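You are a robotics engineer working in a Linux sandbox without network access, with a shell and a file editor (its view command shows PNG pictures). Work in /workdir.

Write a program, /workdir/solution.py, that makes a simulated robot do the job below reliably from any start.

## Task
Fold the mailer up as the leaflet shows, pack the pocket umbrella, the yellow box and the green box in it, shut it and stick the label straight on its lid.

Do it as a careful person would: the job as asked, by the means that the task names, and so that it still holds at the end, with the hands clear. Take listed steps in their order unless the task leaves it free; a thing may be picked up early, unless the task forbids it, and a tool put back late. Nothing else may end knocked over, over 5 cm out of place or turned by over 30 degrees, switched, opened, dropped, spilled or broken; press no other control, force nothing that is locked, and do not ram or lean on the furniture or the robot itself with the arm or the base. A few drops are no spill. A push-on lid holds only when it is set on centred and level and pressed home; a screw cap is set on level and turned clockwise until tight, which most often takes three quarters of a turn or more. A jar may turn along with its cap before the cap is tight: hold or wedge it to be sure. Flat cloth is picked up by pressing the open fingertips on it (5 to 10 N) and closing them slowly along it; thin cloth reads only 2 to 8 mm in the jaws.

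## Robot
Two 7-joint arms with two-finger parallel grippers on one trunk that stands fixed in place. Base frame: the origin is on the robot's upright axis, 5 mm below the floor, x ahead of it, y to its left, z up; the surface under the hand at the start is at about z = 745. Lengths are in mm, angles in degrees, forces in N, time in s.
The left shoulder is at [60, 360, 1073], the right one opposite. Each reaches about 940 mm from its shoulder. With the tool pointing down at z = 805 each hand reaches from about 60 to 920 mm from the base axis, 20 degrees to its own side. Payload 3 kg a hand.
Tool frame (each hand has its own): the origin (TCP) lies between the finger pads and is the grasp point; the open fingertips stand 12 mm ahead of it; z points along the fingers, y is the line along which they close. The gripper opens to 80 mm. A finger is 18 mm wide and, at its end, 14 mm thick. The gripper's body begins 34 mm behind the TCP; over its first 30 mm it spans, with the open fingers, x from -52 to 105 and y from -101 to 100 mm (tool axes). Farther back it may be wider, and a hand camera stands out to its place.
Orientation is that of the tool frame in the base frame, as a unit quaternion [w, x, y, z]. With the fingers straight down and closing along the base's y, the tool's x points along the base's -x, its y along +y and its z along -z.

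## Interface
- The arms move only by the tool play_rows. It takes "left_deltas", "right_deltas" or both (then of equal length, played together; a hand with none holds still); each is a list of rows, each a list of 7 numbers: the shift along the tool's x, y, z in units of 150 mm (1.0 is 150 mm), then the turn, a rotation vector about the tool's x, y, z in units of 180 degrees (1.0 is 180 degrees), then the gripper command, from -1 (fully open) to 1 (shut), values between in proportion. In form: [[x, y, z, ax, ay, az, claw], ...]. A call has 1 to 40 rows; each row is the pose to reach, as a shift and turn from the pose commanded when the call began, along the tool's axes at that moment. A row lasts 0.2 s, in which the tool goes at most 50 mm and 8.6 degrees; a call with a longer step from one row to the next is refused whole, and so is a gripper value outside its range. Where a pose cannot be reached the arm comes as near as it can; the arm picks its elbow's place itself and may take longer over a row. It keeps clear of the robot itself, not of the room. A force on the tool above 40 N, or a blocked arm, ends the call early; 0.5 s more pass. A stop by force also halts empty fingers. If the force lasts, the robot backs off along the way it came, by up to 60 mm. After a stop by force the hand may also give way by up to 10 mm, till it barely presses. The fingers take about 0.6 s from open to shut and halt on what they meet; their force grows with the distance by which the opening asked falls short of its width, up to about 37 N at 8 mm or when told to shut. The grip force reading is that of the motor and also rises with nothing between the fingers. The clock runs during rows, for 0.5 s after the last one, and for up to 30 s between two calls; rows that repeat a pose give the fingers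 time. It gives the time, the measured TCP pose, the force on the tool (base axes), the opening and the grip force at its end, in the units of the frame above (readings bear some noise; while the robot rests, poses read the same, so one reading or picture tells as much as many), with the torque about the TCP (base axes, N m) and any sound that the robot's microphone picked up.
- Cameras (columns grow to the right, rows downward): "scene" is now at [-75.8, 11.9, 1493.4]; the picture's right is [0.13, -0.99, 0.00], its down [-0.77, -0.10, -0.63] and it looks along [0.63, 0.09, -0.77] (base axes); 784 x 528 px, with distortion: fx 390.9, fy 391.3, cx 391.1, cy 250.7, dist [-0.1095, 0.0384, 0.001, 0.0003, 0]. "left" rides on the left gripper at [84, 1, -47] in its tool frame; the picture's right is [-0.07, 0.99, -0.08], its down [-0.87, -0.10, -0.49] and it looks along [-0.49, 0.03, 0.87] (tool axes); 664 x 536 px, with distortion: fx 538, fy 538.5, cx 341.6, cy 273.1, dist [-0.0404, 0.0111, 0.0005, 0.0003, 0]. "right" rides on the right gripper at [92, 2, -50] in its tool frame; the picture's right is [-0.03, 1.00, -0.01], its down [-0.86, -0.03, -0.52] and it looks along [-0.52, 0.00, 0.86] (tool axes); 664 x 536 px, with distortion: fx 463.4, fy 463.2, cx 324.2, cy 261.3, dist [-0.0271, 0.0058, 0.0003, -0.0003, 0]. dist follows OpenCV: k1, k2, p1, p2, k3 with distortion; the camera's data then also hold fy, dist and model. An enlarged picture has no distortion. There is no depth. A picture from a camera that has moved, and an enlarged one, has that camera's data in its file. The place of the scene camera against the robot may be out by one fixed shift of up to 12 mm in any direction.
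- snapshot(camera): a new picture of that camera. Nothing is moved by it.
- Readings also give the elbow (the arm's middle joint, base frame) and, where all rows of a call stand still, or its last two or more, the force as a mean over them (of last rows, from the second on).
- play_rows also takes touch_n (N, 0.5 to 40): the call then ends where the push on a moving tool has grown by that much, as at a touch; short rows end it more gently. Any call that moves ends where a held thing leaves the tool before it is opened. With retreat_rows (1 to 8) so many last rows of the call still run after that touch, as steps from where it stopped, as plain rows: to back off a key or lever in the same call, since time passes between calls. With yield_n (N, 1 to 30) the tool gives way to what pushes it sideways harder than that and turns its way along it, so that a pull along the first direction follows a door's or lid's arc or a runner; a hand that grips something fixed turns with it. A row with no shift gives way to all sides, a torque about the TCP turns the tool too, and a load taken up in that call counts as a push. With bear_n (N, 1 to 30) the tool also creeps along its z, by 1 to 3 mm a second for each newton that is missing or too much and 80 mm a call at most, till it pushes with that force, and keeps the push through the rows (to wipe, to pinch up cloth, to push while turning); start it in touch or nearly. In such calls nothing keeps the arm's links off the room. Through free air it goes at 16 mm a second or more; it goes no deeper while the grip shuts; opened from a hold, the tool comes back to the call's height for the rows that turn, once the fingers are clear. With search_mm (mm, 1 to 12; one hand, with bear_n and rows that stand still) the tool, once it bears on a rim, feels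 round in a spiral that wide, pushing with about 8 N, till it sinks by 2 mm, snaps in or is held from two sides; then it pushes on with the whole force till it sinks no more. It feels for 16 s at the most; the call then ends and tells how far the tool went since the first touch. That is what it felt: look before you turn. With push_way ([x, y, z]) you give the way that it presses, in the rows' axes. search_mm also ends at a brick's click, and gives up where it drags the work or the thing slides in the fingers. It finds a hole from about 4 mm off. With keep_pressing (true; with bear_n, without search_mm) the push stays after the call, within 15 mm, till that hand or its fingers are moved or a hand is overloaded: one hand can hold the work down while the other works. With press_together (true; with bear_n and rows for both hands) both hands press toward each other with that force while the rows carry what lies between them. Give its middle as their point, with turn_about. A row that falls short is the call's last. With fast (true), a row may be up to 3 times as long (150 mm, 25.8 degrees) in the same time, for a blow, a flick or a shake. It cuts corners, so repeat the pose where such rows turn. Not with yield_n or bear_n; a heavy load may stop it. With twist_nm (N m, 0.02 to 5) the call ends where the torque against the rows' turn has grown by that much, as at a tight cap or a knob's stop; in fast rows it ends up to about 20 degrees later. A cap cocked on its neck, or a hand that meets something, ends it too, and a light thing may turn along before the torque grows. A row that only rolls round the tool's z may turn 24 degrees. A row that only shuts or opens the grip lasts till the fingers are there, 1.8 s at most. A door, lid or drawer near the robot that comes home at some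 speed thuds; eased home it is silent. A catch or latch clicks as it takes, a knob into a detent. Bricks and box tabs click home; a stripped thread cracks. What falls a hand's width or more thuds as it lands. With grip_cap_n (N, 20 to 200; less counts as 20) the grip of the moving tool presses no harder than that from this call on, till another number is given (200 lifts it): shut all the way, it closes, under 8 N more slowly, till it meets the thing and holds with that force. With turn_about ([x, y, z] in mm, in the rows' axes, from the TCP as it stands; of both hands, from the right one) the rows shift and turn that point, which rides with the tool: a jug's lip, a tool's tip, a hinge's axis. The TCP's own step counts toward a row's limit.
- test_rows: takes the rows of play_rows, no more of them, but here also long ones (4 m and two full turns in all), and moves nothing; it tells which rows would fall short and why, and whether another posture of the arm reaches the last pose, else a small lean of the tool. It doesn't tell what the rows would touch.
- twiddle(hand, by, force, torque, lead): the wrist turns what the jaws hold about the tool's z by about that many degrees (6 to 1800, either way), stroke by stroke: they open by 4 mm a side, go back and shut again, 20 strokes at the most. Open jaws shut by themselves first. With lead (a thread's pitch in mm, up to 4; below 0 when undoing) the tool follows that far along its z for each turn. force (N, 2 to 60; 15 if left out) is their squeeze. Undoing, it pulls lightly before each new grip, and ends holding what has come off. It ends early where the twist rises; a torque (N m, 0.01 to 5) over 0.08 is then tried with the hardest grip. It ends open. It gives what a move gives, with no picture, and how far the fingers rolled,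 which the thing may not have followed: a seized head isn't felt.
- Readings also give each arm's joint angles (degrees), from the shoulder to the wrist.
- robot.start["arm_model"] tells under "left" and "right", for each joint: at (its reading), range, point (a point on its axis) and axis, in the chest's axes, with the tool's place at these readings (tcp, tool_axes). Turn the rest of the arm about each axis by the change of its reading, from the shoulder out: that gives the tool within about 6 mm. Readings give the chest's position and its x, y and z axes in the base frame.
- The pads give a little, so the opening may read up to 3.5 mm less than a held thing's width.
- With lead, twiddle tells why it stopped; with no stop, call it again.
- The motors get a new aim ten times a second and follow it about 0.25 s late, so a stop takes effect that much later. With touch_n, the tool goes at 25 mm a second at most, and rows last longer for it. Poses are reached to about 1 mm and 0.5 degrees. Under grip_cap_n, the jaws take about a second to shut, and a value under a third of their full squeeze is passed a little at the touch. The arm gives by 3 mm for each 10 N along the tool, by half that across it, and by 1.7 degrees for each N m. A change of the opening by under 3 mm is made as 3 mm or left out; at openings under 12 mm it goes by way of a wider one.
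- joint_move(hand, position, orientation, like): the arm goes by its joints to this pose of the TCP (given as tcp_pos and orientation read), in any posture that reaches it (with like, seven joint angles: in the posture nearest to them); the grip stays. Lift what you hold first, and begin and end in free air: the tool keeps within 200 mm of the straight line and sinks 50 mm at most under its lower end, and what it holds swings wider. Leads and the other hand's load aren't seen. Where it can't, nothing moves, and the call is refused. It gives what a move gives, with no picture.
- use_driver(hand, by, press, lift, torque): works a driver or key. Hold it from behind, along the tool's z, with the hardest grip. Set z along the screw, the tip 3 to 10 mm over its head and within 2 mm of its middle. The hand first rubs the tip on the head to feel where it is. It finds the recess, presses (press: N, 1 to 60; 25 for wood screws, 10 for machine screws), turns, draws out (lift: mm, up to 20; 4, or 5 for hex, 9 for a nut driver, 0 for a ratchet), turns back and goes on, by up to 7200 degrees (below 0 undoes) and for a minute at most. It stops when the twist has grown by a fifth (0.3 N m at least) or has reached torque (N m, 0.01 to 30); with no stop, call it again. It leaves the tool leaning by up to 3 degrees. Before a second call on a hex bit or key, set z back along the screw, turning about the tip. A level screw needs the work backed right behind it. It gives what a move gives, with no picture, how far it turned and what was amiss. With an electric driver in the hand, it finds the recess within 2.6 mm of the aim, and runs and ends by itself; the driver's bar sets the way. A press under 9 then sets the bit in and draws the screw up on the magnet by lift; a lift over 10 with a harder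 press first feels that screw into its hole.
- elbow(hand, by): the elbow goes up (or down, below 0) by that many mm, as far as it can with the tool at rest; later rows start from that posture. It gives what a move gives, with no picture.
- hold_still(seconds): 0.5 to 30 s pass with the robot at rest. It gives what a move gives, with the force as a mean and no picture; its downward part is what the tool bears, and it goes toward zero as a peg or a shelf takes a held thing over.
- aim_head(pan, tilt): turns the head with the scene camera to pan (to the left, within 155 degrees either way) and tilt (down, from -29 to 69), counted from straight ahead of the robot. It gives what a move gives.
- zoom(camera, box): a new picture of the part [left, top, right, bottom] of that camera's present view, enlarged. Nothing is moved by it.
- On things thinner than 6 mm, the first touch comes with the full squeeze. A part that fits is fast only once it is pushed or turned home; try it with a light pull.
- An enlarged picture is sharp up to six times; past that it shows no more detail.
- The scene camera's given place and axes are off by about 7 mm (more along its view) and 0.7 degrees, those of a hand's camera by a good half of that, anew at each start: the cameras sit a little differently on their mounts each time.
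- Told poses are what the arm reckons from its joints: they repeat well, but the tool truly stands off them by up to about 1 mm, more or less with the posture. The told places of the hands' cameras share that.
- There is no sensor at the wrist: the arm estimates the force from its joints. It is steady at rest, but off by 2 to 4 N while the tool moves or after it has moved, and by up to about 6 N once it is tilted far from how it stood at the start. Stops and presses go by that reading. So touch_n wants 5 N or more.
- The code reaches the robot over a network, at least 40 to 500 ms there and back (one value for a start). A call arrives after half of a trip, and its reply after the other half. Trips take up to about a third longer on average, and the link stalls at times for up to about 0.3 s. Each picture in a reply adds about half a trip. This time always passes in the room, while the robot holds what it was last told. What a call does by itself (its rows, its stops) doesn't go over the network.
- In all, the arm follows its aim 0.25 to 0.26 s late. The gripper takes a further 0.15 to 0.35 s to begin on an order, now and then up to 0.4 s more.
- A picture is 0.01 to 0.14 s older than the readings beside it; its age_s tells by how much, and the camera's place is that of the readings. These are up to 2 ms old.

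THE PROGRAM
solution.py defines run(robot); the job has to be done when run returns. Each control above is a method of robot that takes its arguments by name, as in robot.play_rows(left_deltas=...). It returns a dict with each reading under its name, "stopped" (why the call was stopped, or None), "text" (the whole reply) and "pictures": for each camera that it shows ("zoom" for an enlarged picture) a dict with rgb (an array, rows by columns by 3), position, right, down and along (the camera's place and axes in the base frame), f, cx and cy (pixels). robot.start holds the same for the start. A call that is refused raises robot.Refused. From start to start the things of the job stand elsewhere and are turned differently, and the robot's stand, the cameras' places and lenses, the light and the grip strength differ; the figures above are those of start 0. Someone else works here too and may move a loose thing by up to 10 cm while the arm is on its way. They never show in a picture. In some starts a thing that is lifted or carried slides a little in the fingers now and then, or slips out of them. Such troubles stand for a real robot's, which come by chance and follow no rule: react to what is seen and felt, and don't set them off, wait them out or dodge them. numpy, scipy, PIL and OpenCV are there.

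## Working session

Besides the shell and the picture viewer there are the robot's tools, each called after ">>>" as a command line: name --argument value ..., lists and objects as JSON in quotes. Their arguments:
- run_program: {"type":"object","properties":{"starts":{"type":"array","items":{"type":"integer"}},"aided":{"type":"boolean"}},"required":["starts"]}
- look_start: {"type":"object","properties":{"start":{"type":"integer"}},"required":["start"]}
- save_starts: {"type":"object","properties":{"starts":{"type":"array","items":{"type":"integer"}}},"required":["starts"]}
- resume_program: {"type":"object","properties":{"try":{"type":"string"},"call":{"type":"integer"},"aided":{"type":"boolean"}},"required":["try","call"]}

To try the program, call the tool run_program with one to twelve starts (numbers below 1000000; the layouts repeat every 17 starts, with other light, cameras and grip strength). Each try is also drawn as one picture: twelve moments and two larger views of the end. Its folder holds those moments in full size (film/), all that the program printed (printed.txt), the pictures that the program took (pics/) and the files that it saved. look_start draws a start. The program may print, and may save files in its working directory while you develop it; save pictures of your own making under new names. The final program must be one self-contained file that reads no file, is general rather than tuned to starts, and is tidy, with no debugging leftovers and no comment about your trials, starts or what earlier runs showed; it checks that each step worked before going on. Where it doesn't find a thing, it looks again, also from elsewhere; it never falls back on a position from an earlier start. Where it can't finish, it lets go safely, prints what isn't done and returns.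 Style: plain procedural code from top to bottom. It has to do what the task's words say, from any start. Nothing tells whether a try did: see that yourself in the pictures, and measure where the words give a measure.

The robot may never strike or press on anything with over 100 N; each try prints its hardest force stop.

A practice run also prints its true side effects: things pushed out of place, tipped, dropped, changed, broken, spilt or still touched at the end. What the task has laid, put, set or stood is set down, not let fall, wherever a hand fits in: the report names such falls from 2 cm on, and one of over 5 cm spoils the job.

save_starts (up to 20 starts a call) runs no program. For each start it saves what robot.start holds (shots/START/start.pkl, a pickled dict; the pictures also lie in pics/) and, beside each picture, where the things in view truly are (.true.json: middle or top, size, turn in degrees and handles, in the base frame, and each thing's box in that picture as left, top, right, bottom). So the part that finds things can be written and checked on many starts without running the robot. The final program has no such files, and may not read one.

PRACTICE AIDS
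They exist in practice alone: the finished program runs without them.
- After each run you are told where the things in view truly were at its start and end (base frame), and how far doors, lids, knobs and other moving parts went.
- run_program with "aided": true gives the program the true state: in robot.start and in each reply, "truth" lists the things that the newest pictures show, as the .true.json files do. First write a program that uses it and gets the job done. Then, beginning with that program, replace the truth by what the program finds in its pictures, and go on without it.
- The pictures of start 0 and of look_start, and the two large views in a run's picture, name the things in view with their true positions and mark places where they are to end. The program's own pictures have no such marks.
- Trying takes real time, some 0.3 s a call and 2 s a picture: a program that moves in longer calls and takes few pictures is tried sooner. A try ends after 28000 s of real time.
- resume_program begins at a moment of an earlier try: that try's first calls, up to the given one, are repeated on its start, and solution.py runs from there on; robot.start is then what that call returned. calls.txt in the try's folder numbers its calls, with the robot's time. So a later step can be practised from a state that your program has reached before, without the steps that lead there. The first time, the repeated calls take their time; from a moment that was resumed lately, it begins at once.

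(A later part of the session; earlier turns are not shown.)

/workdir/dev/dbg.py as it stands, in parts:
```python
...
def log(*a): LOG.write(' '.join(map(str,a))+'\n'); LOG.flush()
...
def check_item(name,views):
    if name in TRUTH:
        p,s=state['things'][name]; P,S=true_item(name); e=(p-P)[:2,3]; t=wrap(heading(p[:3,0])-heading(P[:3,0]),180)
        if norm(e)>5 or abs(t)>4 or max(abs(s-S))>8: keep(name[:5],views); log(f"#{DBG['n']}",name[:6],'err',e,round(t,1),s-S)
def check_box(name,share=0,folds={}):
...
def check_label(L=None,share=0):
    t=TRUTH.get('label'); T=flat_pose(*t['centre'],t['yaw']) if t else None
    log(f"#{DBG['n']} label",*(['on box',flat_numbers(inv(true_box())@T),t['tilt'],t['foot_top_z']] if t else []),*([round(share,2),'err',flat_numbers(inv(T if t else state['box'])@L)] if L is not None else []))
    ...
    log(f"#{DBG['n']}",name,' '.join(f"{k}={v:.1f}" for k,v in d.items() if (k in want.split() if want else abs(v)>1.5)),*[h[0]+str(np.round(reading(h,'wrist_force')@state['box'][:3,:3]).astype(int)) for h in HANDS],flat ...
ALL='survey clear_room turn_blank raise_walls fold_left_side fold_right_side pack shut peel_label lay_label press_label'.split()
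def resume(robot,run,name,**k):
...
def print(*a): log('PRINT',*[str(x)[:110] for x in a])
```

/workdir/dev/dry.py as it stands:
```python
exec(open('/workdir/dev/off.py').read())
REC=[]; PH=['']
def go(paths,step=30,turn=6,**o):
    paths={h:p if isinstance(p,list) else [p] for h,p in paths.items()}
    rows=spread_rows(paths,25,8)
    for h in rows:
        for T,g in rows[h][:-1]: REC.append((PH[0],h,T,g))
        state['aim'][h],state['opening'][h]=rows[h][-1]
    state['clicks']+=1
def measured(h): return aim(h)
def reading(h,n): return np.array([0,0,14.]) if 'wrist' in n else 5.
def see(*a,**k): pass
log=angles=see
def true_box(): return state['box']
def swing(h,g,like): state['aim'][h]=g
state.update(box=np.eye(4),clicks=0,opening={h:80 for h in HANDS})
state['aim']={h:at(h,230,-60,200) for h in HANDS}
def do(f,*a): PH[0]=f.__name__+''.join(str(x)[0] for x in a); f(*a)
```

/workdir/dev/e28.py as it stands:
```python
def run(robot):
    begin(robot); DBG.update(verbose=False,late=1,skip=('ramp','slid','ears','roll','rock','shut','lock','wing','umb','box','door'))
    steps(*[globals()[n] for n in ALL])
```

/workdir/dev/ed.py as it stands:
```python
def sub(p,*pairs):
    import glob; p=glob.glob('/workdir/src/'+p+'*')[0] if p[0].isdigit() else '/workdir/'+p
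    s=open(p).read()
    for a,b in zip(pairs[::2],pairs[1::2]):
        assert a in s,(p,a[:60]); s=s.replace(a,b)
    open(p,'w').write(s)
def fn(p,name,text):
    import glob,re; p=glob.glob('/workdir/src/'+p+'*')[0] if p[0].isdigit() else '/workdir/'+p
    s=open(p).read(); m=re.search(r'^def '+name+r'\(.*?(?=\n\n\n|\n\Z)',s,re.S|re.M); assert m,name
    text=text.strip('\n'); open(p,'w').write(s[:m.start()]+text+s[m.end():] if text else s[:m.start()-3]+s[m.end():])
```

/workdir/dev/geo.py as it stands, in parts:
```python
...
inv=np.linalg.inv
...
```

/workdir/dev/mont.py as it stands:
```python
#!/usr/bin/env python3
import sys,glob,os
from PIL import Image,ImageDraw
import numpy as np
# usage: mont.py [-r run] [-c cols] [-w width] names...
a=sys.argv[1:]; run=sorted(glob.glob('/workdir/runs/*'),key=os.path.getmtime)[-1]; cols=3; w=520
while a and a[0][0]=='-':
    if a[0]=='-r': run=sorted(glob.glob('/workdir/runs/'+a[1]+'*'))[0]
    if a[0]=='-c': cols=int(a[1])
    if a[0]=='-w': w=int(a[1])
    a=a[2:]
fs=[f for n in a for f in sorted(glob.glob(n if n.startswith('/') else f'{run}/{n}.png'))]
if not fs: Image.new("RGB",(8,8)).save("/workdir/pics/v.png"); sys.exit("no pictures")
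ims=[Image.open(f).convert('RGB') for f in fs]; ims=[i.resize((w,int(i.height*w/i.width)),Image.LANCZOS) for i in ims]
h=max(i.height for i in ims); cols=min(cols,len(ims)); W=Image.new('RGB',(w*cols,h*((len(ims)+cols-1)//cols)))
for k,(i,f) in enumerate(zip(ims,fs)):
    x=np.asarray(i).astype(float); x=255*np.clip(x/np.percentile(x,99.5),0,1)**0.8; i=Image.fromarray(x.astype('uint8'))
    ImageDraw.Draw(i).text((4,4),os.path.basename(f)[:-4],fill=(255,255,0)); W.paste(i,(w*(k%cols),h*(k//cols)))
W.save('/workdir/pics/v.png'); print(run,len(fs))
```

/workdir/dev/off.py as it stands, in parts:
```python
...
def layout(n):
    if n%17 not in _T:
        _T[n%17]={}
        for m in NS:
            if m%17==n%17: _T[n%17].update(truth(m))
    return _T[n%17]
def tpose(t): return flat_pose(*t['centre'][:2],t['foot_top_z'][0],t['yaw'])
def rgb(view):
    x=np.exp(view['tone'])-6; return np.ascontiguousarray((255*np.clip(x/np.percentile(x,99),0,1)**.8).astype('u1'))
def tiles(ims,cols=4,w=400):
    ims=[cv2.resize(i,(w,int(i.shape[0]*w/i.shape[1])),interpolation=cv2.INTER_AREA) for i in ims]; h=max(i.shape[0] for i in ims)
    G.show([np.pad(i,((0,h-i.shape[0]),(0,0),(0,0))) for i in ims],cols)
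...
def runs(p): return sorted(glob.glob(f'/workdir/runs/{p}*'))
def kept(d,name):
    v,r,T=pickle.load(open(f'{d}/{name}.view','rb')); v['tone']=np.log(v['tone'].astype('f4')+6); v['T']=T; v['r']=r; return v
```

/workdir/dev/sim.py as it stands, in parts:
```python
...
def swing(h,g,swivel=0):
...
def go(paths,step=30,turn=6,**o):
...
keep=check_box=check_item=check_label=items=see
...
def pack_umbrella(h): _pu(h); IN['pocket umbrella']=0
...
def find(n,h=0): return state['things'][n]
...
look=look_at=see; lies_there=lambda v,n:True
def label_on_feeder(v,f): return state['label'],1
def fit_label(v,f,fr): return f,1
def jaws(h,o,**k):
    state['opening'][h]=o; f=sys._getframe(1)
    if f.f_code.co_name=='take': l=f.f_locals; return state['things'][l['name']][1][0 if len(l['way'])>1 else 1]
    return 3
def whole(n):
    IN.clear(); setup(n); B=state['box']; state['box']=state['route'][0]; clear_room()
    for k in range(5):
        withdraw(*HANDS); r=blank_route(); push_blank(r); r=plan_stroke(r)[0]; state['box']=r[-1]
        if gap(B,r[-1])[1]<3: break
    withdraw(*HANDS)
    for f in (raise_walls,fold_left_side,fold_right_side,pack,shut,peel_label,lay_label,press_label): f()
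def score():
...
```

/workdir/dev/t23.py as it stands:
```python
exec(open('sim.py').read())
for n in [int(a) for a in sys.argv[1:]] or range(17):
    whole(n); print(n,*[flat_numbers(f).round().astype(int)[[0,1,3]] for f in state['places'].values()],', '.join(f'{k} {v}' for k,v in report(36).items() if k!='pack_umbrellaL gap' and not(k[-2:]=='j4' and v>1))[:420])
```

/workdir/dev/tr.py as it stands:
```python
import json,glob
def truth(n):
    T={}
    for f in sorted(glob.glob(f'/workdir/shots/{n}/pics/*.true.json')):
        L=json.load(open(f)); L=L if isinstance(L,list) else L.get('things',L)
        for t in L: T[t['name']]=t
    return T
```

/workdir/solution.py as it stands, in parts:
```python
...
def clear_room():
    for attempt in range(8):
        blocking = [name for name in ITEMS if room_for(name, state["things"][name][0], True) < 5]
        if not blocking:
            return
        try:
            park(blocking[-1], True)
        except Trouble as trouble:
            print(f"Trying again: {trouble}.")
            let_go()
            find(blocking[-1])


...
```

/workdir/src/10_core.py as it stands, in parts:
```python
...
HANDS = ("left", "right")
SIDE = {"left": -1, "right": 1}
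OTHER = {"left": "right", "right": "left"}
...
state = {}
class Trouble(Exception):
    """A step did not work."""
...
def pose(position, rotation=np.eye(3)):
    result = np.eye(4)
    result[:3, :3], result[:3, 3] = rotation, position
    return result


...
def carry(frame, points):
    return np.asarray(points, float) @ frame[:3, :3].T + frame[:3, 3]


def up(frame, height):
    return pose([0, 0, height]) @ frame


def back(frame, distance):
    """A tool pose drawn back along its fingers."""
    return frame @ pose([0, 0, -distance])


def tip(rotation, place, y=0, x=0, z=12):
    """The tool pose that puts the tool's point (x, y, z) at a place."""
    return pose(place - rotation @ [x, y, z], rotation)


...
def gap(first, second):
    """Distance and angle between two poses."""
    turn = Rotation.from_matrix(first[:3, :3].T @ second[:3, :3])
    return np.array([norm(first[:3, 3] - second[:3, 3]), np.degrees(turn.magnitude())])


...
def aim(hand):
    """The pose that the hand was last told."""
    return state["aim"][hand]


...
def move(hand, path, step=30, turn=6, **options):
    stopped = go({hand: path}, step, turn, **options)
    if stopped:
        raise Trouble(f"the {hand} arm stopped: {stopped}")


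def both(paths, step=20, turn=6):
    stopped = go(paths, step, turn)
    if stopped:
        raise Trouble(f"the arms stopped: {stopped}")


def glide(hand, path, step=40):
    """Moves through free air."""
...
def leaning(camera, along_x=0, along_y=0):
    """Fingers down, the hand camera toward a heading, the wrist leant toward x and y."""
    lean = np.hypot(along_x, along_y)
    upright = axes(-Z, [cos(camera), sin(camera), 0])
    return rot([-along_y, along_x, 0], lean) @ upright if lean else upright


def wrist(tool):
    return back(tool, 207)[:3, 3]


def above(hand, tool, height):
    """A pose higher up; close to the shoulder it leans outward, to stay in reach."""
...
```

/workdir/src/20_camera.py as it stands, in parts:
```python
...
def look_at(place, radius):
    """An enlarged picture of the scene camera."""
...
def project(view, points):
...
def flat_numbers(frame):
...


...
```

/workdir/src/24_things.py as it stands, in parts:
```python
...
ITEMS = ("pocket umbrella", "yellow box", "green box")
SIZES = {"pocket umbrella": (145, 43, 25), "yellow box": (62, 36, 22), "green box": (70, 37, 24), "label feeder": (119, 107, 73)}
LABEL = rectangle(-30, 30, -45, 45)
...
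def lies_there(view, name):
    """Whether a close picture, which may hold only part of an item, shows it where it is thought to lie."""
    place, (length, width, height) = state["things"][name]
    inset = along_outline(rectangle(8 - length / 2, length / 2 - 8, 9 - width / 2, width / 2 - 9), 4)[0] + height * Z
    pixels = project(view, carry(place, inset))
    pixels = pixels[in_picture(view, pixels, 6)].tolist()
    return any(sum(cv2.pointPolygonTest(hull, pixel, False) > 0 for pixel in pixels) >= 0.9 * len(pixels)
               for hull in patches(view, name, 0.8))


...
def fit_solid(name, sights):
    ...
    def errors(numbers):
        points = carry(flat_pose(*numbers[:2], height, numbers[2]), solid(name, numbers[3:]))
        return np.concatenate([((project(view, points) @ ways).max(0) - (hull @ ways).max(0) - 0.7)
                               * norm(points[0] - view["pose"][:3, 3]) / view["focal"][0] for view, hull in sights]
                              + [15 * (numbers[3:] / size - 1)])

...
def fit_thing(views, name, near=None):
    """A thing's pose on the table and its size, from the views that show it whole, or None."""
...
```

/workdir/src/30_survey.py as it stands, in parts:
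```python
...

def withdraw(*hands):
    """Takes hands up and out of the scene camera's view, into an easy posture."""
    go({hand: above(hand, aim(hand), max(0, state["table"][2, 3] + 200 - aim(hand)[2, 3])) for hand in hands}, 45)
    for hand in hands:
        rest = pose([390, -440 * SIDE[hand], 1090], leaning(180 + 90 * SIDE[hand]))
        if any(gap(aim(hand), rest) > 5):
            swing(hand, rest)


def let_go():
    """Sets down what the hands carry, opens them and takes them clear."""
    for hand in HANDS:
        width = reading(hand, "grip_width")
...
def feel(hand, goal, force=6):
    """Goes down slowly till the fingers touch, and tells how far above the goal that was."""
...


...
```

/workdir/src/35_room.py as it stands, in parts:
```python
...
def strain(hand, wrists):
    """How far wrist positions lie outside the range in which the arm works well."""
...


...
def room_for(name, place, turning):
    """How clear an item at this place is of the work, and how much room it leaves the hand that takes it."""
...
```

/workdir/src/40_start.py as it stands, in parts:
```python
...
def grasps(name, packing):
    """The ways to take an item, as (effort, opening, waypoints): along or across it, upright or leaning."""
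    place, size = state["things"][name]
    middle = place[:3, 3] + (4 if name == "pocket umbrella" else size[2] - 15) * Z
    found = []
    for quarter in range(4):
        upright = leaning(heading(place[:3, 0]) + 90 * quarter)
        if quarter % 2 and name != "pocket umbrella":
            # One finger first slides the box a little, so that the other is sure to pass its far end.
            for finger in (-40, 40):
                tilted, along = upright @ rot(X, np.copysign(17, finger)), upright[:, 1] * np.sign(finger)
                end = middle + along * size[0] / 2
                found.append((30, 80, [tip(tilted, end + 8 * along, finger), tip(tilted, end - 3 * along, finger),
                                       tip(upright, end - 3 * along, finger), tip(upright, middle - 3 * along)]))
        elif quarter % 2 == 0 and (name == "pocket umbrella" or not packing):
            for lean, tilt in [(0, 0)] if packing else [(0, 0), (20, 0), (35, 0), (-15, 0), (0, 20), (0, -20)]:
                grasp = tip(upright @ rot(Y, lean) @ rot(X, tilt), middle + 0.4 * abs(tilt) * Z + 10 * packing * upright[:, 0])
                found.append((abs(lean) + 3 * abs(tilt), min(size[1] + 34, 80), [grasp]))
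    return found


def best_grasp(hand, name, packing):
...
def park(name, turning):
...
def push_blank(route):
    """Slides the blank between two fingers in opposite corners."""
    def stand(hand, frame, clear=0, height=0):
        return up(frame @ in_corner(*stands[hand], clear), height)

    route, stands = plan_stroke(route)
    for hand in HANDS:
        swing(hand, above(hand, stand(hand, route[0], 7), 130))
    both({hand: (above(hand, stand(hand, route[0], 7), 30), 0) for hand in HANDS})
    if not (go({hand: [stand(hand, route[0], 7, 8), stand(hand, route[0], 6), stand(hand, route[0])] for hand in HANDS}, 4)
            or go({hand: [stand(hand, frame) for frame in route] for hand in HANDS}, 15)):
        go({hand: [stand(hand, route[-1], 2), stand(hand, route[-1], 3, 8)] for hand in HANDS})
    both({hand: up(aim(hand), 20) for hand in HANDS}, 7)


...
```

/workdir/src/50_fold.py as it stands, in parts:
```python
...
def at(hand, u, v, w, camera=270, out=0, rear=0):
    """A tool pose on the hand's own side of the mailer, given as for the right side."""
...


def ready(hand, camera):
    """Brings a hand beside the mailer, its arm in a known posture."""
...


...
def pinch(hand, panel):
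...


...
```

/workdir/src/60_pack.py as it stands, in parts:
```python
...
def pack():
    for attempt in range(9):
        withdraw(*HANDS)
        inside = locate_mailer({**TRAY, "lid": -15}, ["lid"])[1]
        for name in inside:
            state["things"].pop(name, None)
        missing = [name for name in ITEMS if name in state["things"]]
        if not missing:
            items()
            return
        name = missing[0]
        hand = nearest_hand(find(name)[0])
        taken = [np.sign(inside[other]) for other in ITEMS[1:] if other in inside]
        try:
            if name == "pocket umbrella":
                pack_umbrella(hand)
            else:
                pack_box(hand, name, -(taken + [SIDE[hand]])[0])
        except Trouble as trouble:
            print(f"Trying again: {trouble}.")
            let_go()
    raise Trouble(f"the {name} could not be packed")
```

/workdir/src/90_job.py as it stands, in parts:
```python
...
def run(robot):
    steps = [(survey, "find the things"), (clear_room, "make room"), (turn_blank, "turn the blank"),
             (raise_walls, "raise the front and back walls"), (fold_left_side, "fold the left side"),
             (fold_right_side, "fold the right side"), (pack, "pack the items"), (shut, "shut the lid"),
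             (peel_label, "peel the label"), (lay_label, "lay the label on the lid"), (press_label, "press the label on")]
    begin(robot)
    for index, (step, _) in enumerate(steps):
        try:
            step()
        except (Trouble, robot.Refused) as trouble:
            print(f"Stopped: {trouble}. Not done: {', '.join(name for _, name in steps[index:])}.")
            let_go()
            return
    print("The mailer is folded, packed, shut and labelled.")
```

```bash
cd /workdir; R=/workdir/runs/110_start10/pics; ls $R | grep png | sed -n '21,36p' | tr '\n' ' '; dev/mont.py -c 5 -w 290 $(ls $R/0[4-7]*_right.png | head -5)
```

```text
044_zoom.png 045_scene.png 046_zoom.png 047_zoom.png 051_right.png 052_zoom.png 055_right.png 066_right.png 067_zoom.png 069_right.png 080_right.png 081_zoom.png 093_scene.png 094_zoom.png 097_right.png 098_zoom.png /workdir/runs/110_start9 4
```

View /workdir/pics/v.png

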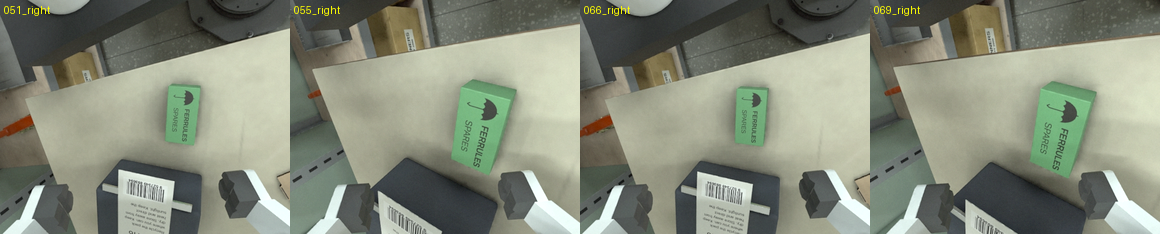

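```bash
cd /workdir/dev; cat > t39.py <<'E'
exec(open('off.py').read())
for n in SIZES:
    S=np.array([layout(k)[n]['size'] for k in range(17)]); print(n,S.min(0),S.mean(0),S.max(0))
src=open('/workdir/src/24_things.py').read(); import re
cases=[]
for d in runs('09')+runs('1'):
    for f in sorted(glob.glob(d+'/*0.view')):
        m=re.search(r'/(\d+)(pocke|yello|green)0',f)
        if m and os.path.exists(f[:-6]+'1.view') and not('110_start9' in d and int(m[1])>5): cases.append((d,m[1]+m[2],[n for n in ITEMS if n.startswith(m[2])][0]))
for d,k,n in cases:
    V=[kept(d,k+'0'),kept(d,k+'1')]; state.update(V[0]['state']); T=tpose(V[0]['T'][n]); out=[]
    for w in (15,50,100):
        exec(src.replace('[15 * (numbers',f'[{w} * (numbers')); r=fit_thing(V,n,T[:3,3])
        out.append(f"{flat_numbers(inv(T)@r[0])[:2]} {r[1]-V[0]['T'][n]['size']} {state['debug'][0]:.2f}" if r else None)
    print(d[-11:],k,*out,sep=' | ')
E
python3 t39.py
```

```text
pocket umbrella [147.  49.  26.] [147.  49.  26.] [147.  49.  26.]
yellow box [57. 33. 20.] [62.  36.  22.1] [67. 39. 23.]
green box [65. 34. 22.] [69.9 35.9 23.8] [75. 39. 26.]
label feeder [120. 118.  75.] [120. 118.  75.] [120. 118.  75.]
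/090_start0 | 01green | [-3.6 -0.6] [ 0.4 -0.3 -2.9] 0.34 | [-3.5 -0.4] [-0.1 -0.3 -2. ] 0.36 | [-3.2 -0.3] [-0.8 -0.3 -1.1] 0.37
/090_start0 | 02pocke | [ 1.6 -4.7] [-5.6 -5.9 -0.3] 0.18 | [ 2.  -4.7] [-4.8 -6.  -1. ] 0.19 | [ 2.  -4.7] [-4.6 -6.1 -1. ] 0.20
/090_start1 | 01pocke | [2.8 0.1] [-2.3 -6.2 -0.4] 0.23 | [2.9 0.4] [-2.1 -5.9 -0.9] 0.23 | [2.9 0.5] [-2.1 -6.  -1. ] 0.23
/092_start0 | 01green | [-3.9 -0.9] [ 0.6 -0.2 -3.4] 0.34 | [-3.7 -0.7] [-0.  -0.3 -2.4] 0.37 | [-3.5 -0.6] [-0.7 -0.3 -1.4] 0.39
/092_start1 | 01pocke | [ 2.6 -0.1] [-2.3 -6.2 -0.4] 0.23 | [2.6 0.2] [-2.2 -6.  -0.9] 0.23 | [2.6 0.3] [-2.1 -6.  -1. ] 0.23
/093_start0 | 01pocke | [ 1.8 -5.4] [-5.5 -5.8 -0.3] 0.18 | [ 2.2 -5.4] [-4.7 -6.  -1. ] 0.19 | [ 2.2 -5.4] [-4.5 -6.  -1. ] 0.20
/094_start0 | 05pocke | [ 2.8 -5.5] [-5.4 -5.6 -0.6] 0.21 | [ 3.  -5.5] [-4.7 -5.8 -1. ] 0.21 | [ 3.1 -5.5] [-4.4 -5.9 -1. ] 0.22
/097_start2 | 01pocke | [-2.8 -6.6] [-2.8 -5.2 -0.3] 0.28 | [-2.8 -6.3] [-2.4 -5.5 -0.8] 0.28 | [-2.9 -6.2] [-2.2 -5.8 -0.9] 0.29
/097_start2 | 04pocke | [-2.7 -7.1] [-2.6 -5.4 -0.2] 0.29 | [-2.7 -6.7] [-2.3 -5.6 -0.8] 0.30 | [-2.7 -6.6] [-2.1 -5.9 -0.9] 0.30
/097_start4 | 01pocke | [2.7 0.3] [-2.3 -8.1 -0.2] 0.30 | [2.3 0.5] [-2.1 -7.3 -0.9] 0.31 | [2.3 0.6] [-2.4 -6.6 -1. ] 0.31
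/098_start4 | 01pocke | [3. 0.] [-2.3 -8.1 -0.1] 0.30 | [2.5 0.3] [-2.  -7.3 -0.9] 0.31 | [2.5 0.3] [-2.3 -6.6 -1. ] 0.32
/098_start6 | 02pocke | [0.9 6.6] [-2.1 -6.7  0.3] 0.20 | [1.1 6.1] [-1.9 -6.1 -0.8] 0.21 | [1.2 6. ] [-1.9 -6.  -0.9] 0.21
110_start10 | 01green | [0.4 1.1] [-7.3 -2.   8.1] 0.75 | [2.2 0.6] [-2.5 -0.5  0.5] 0.32 | [2.4 0.6] [-2.1 -0.3  0.1] 0.37
/110_start6 | 01yello | [-2.1 -0.5] [-6.  -1.9  8.4] 0.95 | [-1.8 -0.4] [-5.5 -1.4  7.3] 0.84 | None
/110_start6 | 02pocke | [1.1 7.5] [-2.2 -7.   0.6] 0.20 | [1.4 6.7] [-1.9 -6.1 -0.7] 0.21 | [1.4 6.6] [-1.9 -6.  -0.9] 0.21
/110_start9 | 04pocke | [ 3.9 -3.9] [-3.6 -6.6  2.5] 0.31 | [ 3.4 -3. ] [-2.8 -6.   0.8] 0.31 | [ 2.9 -2.1] [-2.  -5.9 -0.7] 0.31
```

```bash
cd /workdir/dev; python3 - <<'E'
exec(open('/workdir/dev/ed.py').read())
sub('24','[15 * (numbers','[50 * (numbers','9 - width / 2, width / 2 - 9','13 - width / 2, width / 2 - 13')
sub('40','else size[2] - 15)','else 8)')
E
cat > t40.py <<'E'
exec(open('off.py').read())
ims=[]
for d in runs('09')+runs('1'):
    f=glob.glob(d+'/*held0.view')
    if not f: continue
    k=os.path.basename(f[0])[:-6]; V=[kept(d,k+'0'),kept(d,k+'1')]; state.update(V[0]['state']); A=aim('right'); t=V[0]['T']['label']
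    H=A@inv(tip(leaning(270,94),np.array([16,-38,0])))
    L,s=fit_label(V,H,[5,5,3,4])
    print(d[-11:],carry(inv(H),t['centre']),t['tilt'],np.degrees(np.arccos(H[2,2])).round(),'fit',flat_numbers(inv(H)@L),round(s,2),[ (flat_numbers(inv(H)@r[0]),round(r[1],2)) for r in [fit_label([v],H,[5,5,0,4]) for v in V]])
    for v in V:
        im=rgb(v); cv2.polylines(im,[project(v,carry(L,np.c_[LABEL,np.zeros(4)])).round().astype('i4')],True,(255,0,0),1); ims.append(im)
tiles(ims[-6:],3,420)
E
python3 t40.py
```

```text
/096_start0 [ 0.  -5.4 -5.1] 42 42.0 fit [ 0.3 -5.7 -2.   0.3] 0.29 [(array([-0.1, -6.3,  0. ,  0.2]), np.float64(0.45)), (array([ 4.6, -5.1,  0. , -3.3]), np.float64(0.35))]
/097_start1 [-0.4  1.4 -3.7] 42 42.0 fit [ 0.3  0.2 -3.1  0.7] 0.38 [(array([-0.3, -0.5,  0. ,  0.8]), np.float64(0.52)), (array([-0.4,  5.6,  0. , -4.3]), np.float64(0.3))]
/097_start2 [-0.5 -0.7 -3.2] 42 42.0 fit [-0.7 -1.1  1.9  1.6] 0.39 [(array([-0.1, -2.1,  0. ,  1.6]), np.float64(0.78)), (array([ 1.7, -2.1,  0. , -2.6]), np.float64(0.36))]
/109_start8 [ 1.4 -2.2 -3.5] 42 42.0 fit [ 2.1 -2.3  0.3  1. ] 0.42 [(array([ 2.2, -2.7, -0. ,  1. ]), np.float64(0.72)), (array([ 4. , -3. ,  0. , -2.8]), np.float64(0.36))]
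/110_start3 [ 0.4  1.5 -3.5] 42 42.0 fit [-0.5  1.9  0.3  1.1] 0.43 [(array([-0.4,  1.5,  0. ,  1.2]), np.float64(0.73)), (array([ 0.2,  2.6,  0. , -2.6]), np.float64(0.32))]
/110_start7 [-0.5  2.  -2.5] 42 42.0 fit [-0.2  1.9  0.7  0.6] 0.37 [(array([-0. ,  0. ,  0. ,  0.7]), np.float64(0.49)), (array([ 0.6,  3.3,  0. , -4.4]), np.float64(0.33))]
```

View /workdir/pics/v.png

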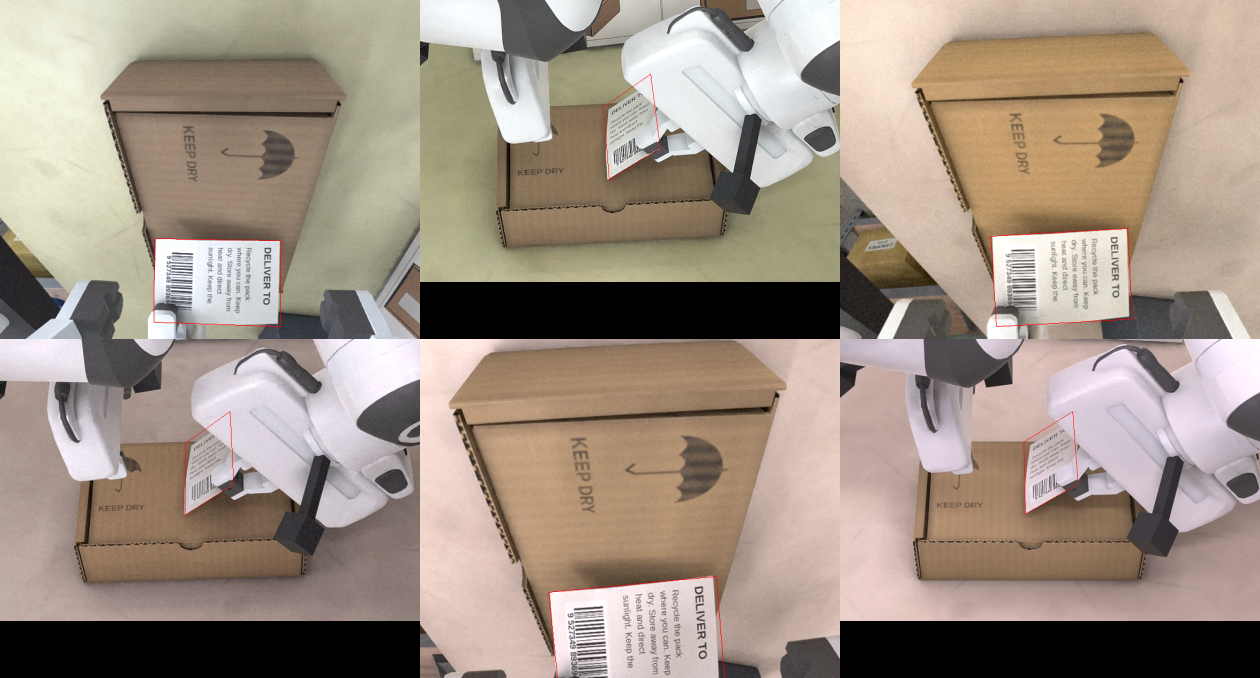

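```bash
cd /workdir; cat > src/80_label.py <<'E'


# ---------------------------------------------------------------- the label

LABEL_SPOT = pose([25, 0, 60])


def on_label(hand, lean, out=16, height=0):
    """The pinch on the label's free corner from the hand's own side, in the label's frame."""
    return tip(leaning(270, SIDE[hand] * lean), np.array([SIDE[hand] * out, -38, height]))


def peel_label():
    """Lifts the label off the feeder, and tells with which hand."""
    withdraw(*HANDS)
    feeder = find("label feeder")
    views = [look_at(feeder[0][:3, 3] + 60 * Z, 130)]
    label = label_on_feeder(views, feeder)[0]
    hand = min(HANDS, key=lambda hand: strain(hand, wrist(label @ on_label(hand, 58))) - 20 * SIDE[hand])
    swing(hand, above(hand, label @ pose(-20 * Y, leaning(270)), 120))
    jaws(hand, 80)
    label, share = label_on_feeder(views + [look(hand)], feeder)
    check_label(label, share)
    if share < 0.3:
        raise Trouble("the label was not found on its feeder")
    grasp = label @ on_label(hand, 58)
    glide(hand, [(up(back(grasp, 45), 60), 30), back(grasp, 45) @ pose(-8 * SIDE[hand] * Y)])
    move(hand, grasp, 5)
    jaws(hand, 0, grip_cap_n=200)
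    move(hand, up(grasp, 50), 4)
    move(hand, up(grasp, 100), 10)
    return hand


def fetch_label():
    """Brings the label over the lid. Tells which hand holds it, and how that hand is set off from its planned pinch."""
    for attempt in range(3):
        hand = peel_label()
        move(hand, [state["box"] @ LABEL_SPOT @ on_label(hand, 52, 5, height) for height in (110, 45)], 25)
        ready(OTHER[hand], 360)
        glide(OTHER[hand], (at(OTHER[hand], 85 - 25 * SIDE[hand], 0, 150, 360, 22), 80))
        planned = up(on_label(hand, 94), 2)
        view = look(OTHER[hand])
        label, share = fit_label([view], aim(hand) @ inv(planned), [5, 5, 0, 5])
        keep('held', [view]); log('held', round(share, 2), flat_numbers(planned @ inv(aim(hand)) @ label))
        if share > 0.3:
            return hand, inv(label @ planned) @ aim(hand)
    raise Trouble("the label did not come along")


def dab(hand, tool):
    move(hand, up(tool, 9))
    feel(hand, tool, 8)


def lay_label():
    """One hand lowers the label's edge on the lid, and the other pins it there while the first lets go."""
    hand, offset = fetch_label()
    other, side, spot = OTHER[hand], SIDE[hand], state["box"] @ LABEL_SPOT
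    path = [spot @ on_label(hand, 52, *key) @ offset for key in ((5, 32), (10, 23), (13, 15), (40, 17), (75, 60))]
    pinning = spot @ tip(leaning(270 - 90 * side, -22 * side), np.array([-25 * side, 15, 0]), 0, 8)
    move(hand, path[:3], 3)
    glide(other, (up(pinning, 30), 0))
    dab(other, pinning)
    jaws(hand, 10)
    move(hand, path[3], 4)
    glide(hand, [path[4], at(hand, 230, -60, 170)])
    withdraw(hand)
    glide(other, [up(pinning, 30), at(other, 0, 0, 170, 360)])


def label_on_lid():
    """The label's pose, seen from above by the left hand."""
    glide("left", (at("left", 0, 0, 170, 360), 80))
    view = look("left")
    label, share = fit_label([view], state["box"] @ LABEL_SPOT, [10, 10, 0, 5])
    keep('laid', [view]); check_label(label, share)
    if share < 0.5:
        raise Trouble("the label does not lie on the lid")
    return label


def press_label():
    withdraw("right")
    label = label_on_lid()
    jaws("left", 0)
    for u in (-20, 0, 20):
        for v in (0, -31, 31):
            dab("left", label @ tip(leaning(180), np.array([u, v, 0])))
            move("left", up(aim("left"), 12))
    skew = gap(label_on_lid(), state["box"])[1]
    withdraw(*HANDS)
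    if skew > 5:
        raise Trouble(f"the label sits {skew:.0f} degrees askew")
E
cd dev; python3 - <<'E'
exec(open('/workdir/dev/ed.py').read())
sub('60','for attempt in range(9):','for attempt in range(8):','''            if name == "pocket umbrella":
                pack_umbrella(hand)''','''            if room_for(name, state["things"][name][0], False) < -10 and best_grasp(hand, name, True)[0] > 150:
                park(name, False)
            elif name == "pocket umbrella":
                pack_umbrella(hand)''')
sub('dev/e28.py',"'door'))","'door','fork','tuck','press','lower','straddle'))")
sub('dev/dbg.py',"if norm(e)>5 or abs(t)>4 or max(abs(s-S))>8","if norm(e)>(8 if name[0]=='p' else 5) or abs(t)>4 or max(abs(s-S))>8.5")
E
(python3 t23.py 0 1 2 3 4 5 6 7 8 > o1 &  python3 t23.py 9 10 11 12 13 14 15 16 > o2; wait); cat o1 o2 | grep -v '] $'; ./mk e28; python3 - <<'E'
import os; os.chdir('/workdir/dev')
exec(open('sim.py').read())
print([(n,[int(strain(h,wrist(tpose(layout(n)['label'])@on_label(h,58)))) for h in HANDS]) for n in range(17)])
E
```

```text
6 [522  48 -90] [517   7 -90] push_blankLR lj4 1, withdrawLR lj4 1
10 [526  38 -85] [522  -2 -90] push_blankLR lj4 1, withdrawLR lj4 1
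11 [ 474  197 -100] [497 159 -90] push_blankLR lj4 1, push_blankLR lerr -4, withdrawLR lj5 1, withdrawLR lerr -125, fold_earsR gap 31, bringL lj4 1, bringL lerr -3, pack_boxL lj1 1
[(0, [289, 0]), (1, [70, 0]), (2, [0, 0]), (3, [0, 0]), (4, [0, 0]), (5, [589, 0]), (6, [0, 0]), (7, [135, 0]), (8, [19, 0]), (9, [0, 0]), (10, [0, 114]), (11, [0, 0]), (12, [0, 0]), (13, [214, 0]), (14, [55, 2]), (15, [160, 0]), (16, [0, 0])]
```

```bash
cd /workdir/dev; python3 - <<'E'
exec(open('/workdir/dev/ed.py').read())
fn('30','withdraw','''
def withdraw(*hands):
    """Takes hands up and out of the scene camera's view, into an easy posture."""
    for hand in hands:
        rise = state["table"][2, 3] + 200 - aim(hand)[2, 3]
        if rise > 0:
            go({hand: [above(hand, aim(hand), height) for height in (rise / 2, rise)]}, 45)
    for hand in hands:
        rest = pose([390, -440 * SIDE[hand], 1090], leaning(180 + 90 * SIDE[hand]))
        if any(gap(aim(hand), rest) > 5):
            swing(hand, rest)
''')
sub('40','both({hand: up(aim(hand), 20) for hand in HANDS}, 7)','both({hand: above(hand, aim(hand), 20) for hand in HANDS}, 7)')
sub('dev/dbg.py',"shut peel_label lay_label","shut lay_label")
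sub('dev/sim.py',"shut,peel_label,lay_label","shut,lay_label")
sub('90','(peel_label, "peel the label"), ','')
E
(python3 t23.py 6 10 > o1 &  python3 t23.py 11 > o2; wait); cat o1 o2 | grep -v '] $'; ./mk e28
```

```text
6 [522  48 -90] [517   7 -90] push_blankLR lj4 1
10 [526  38 -85] [522  -2 -90] push_blankLR lj4 1
11 [ 474  197 -100] [497 159 -90] push_blankLR lj4 1, push_blankLR lerr -4, withdrawL lj5 1, withdrawL lerr -124, fold_earsR gap 31, bringL lj4 1, bringL lerr -3, pack_boxL lj1 1
```

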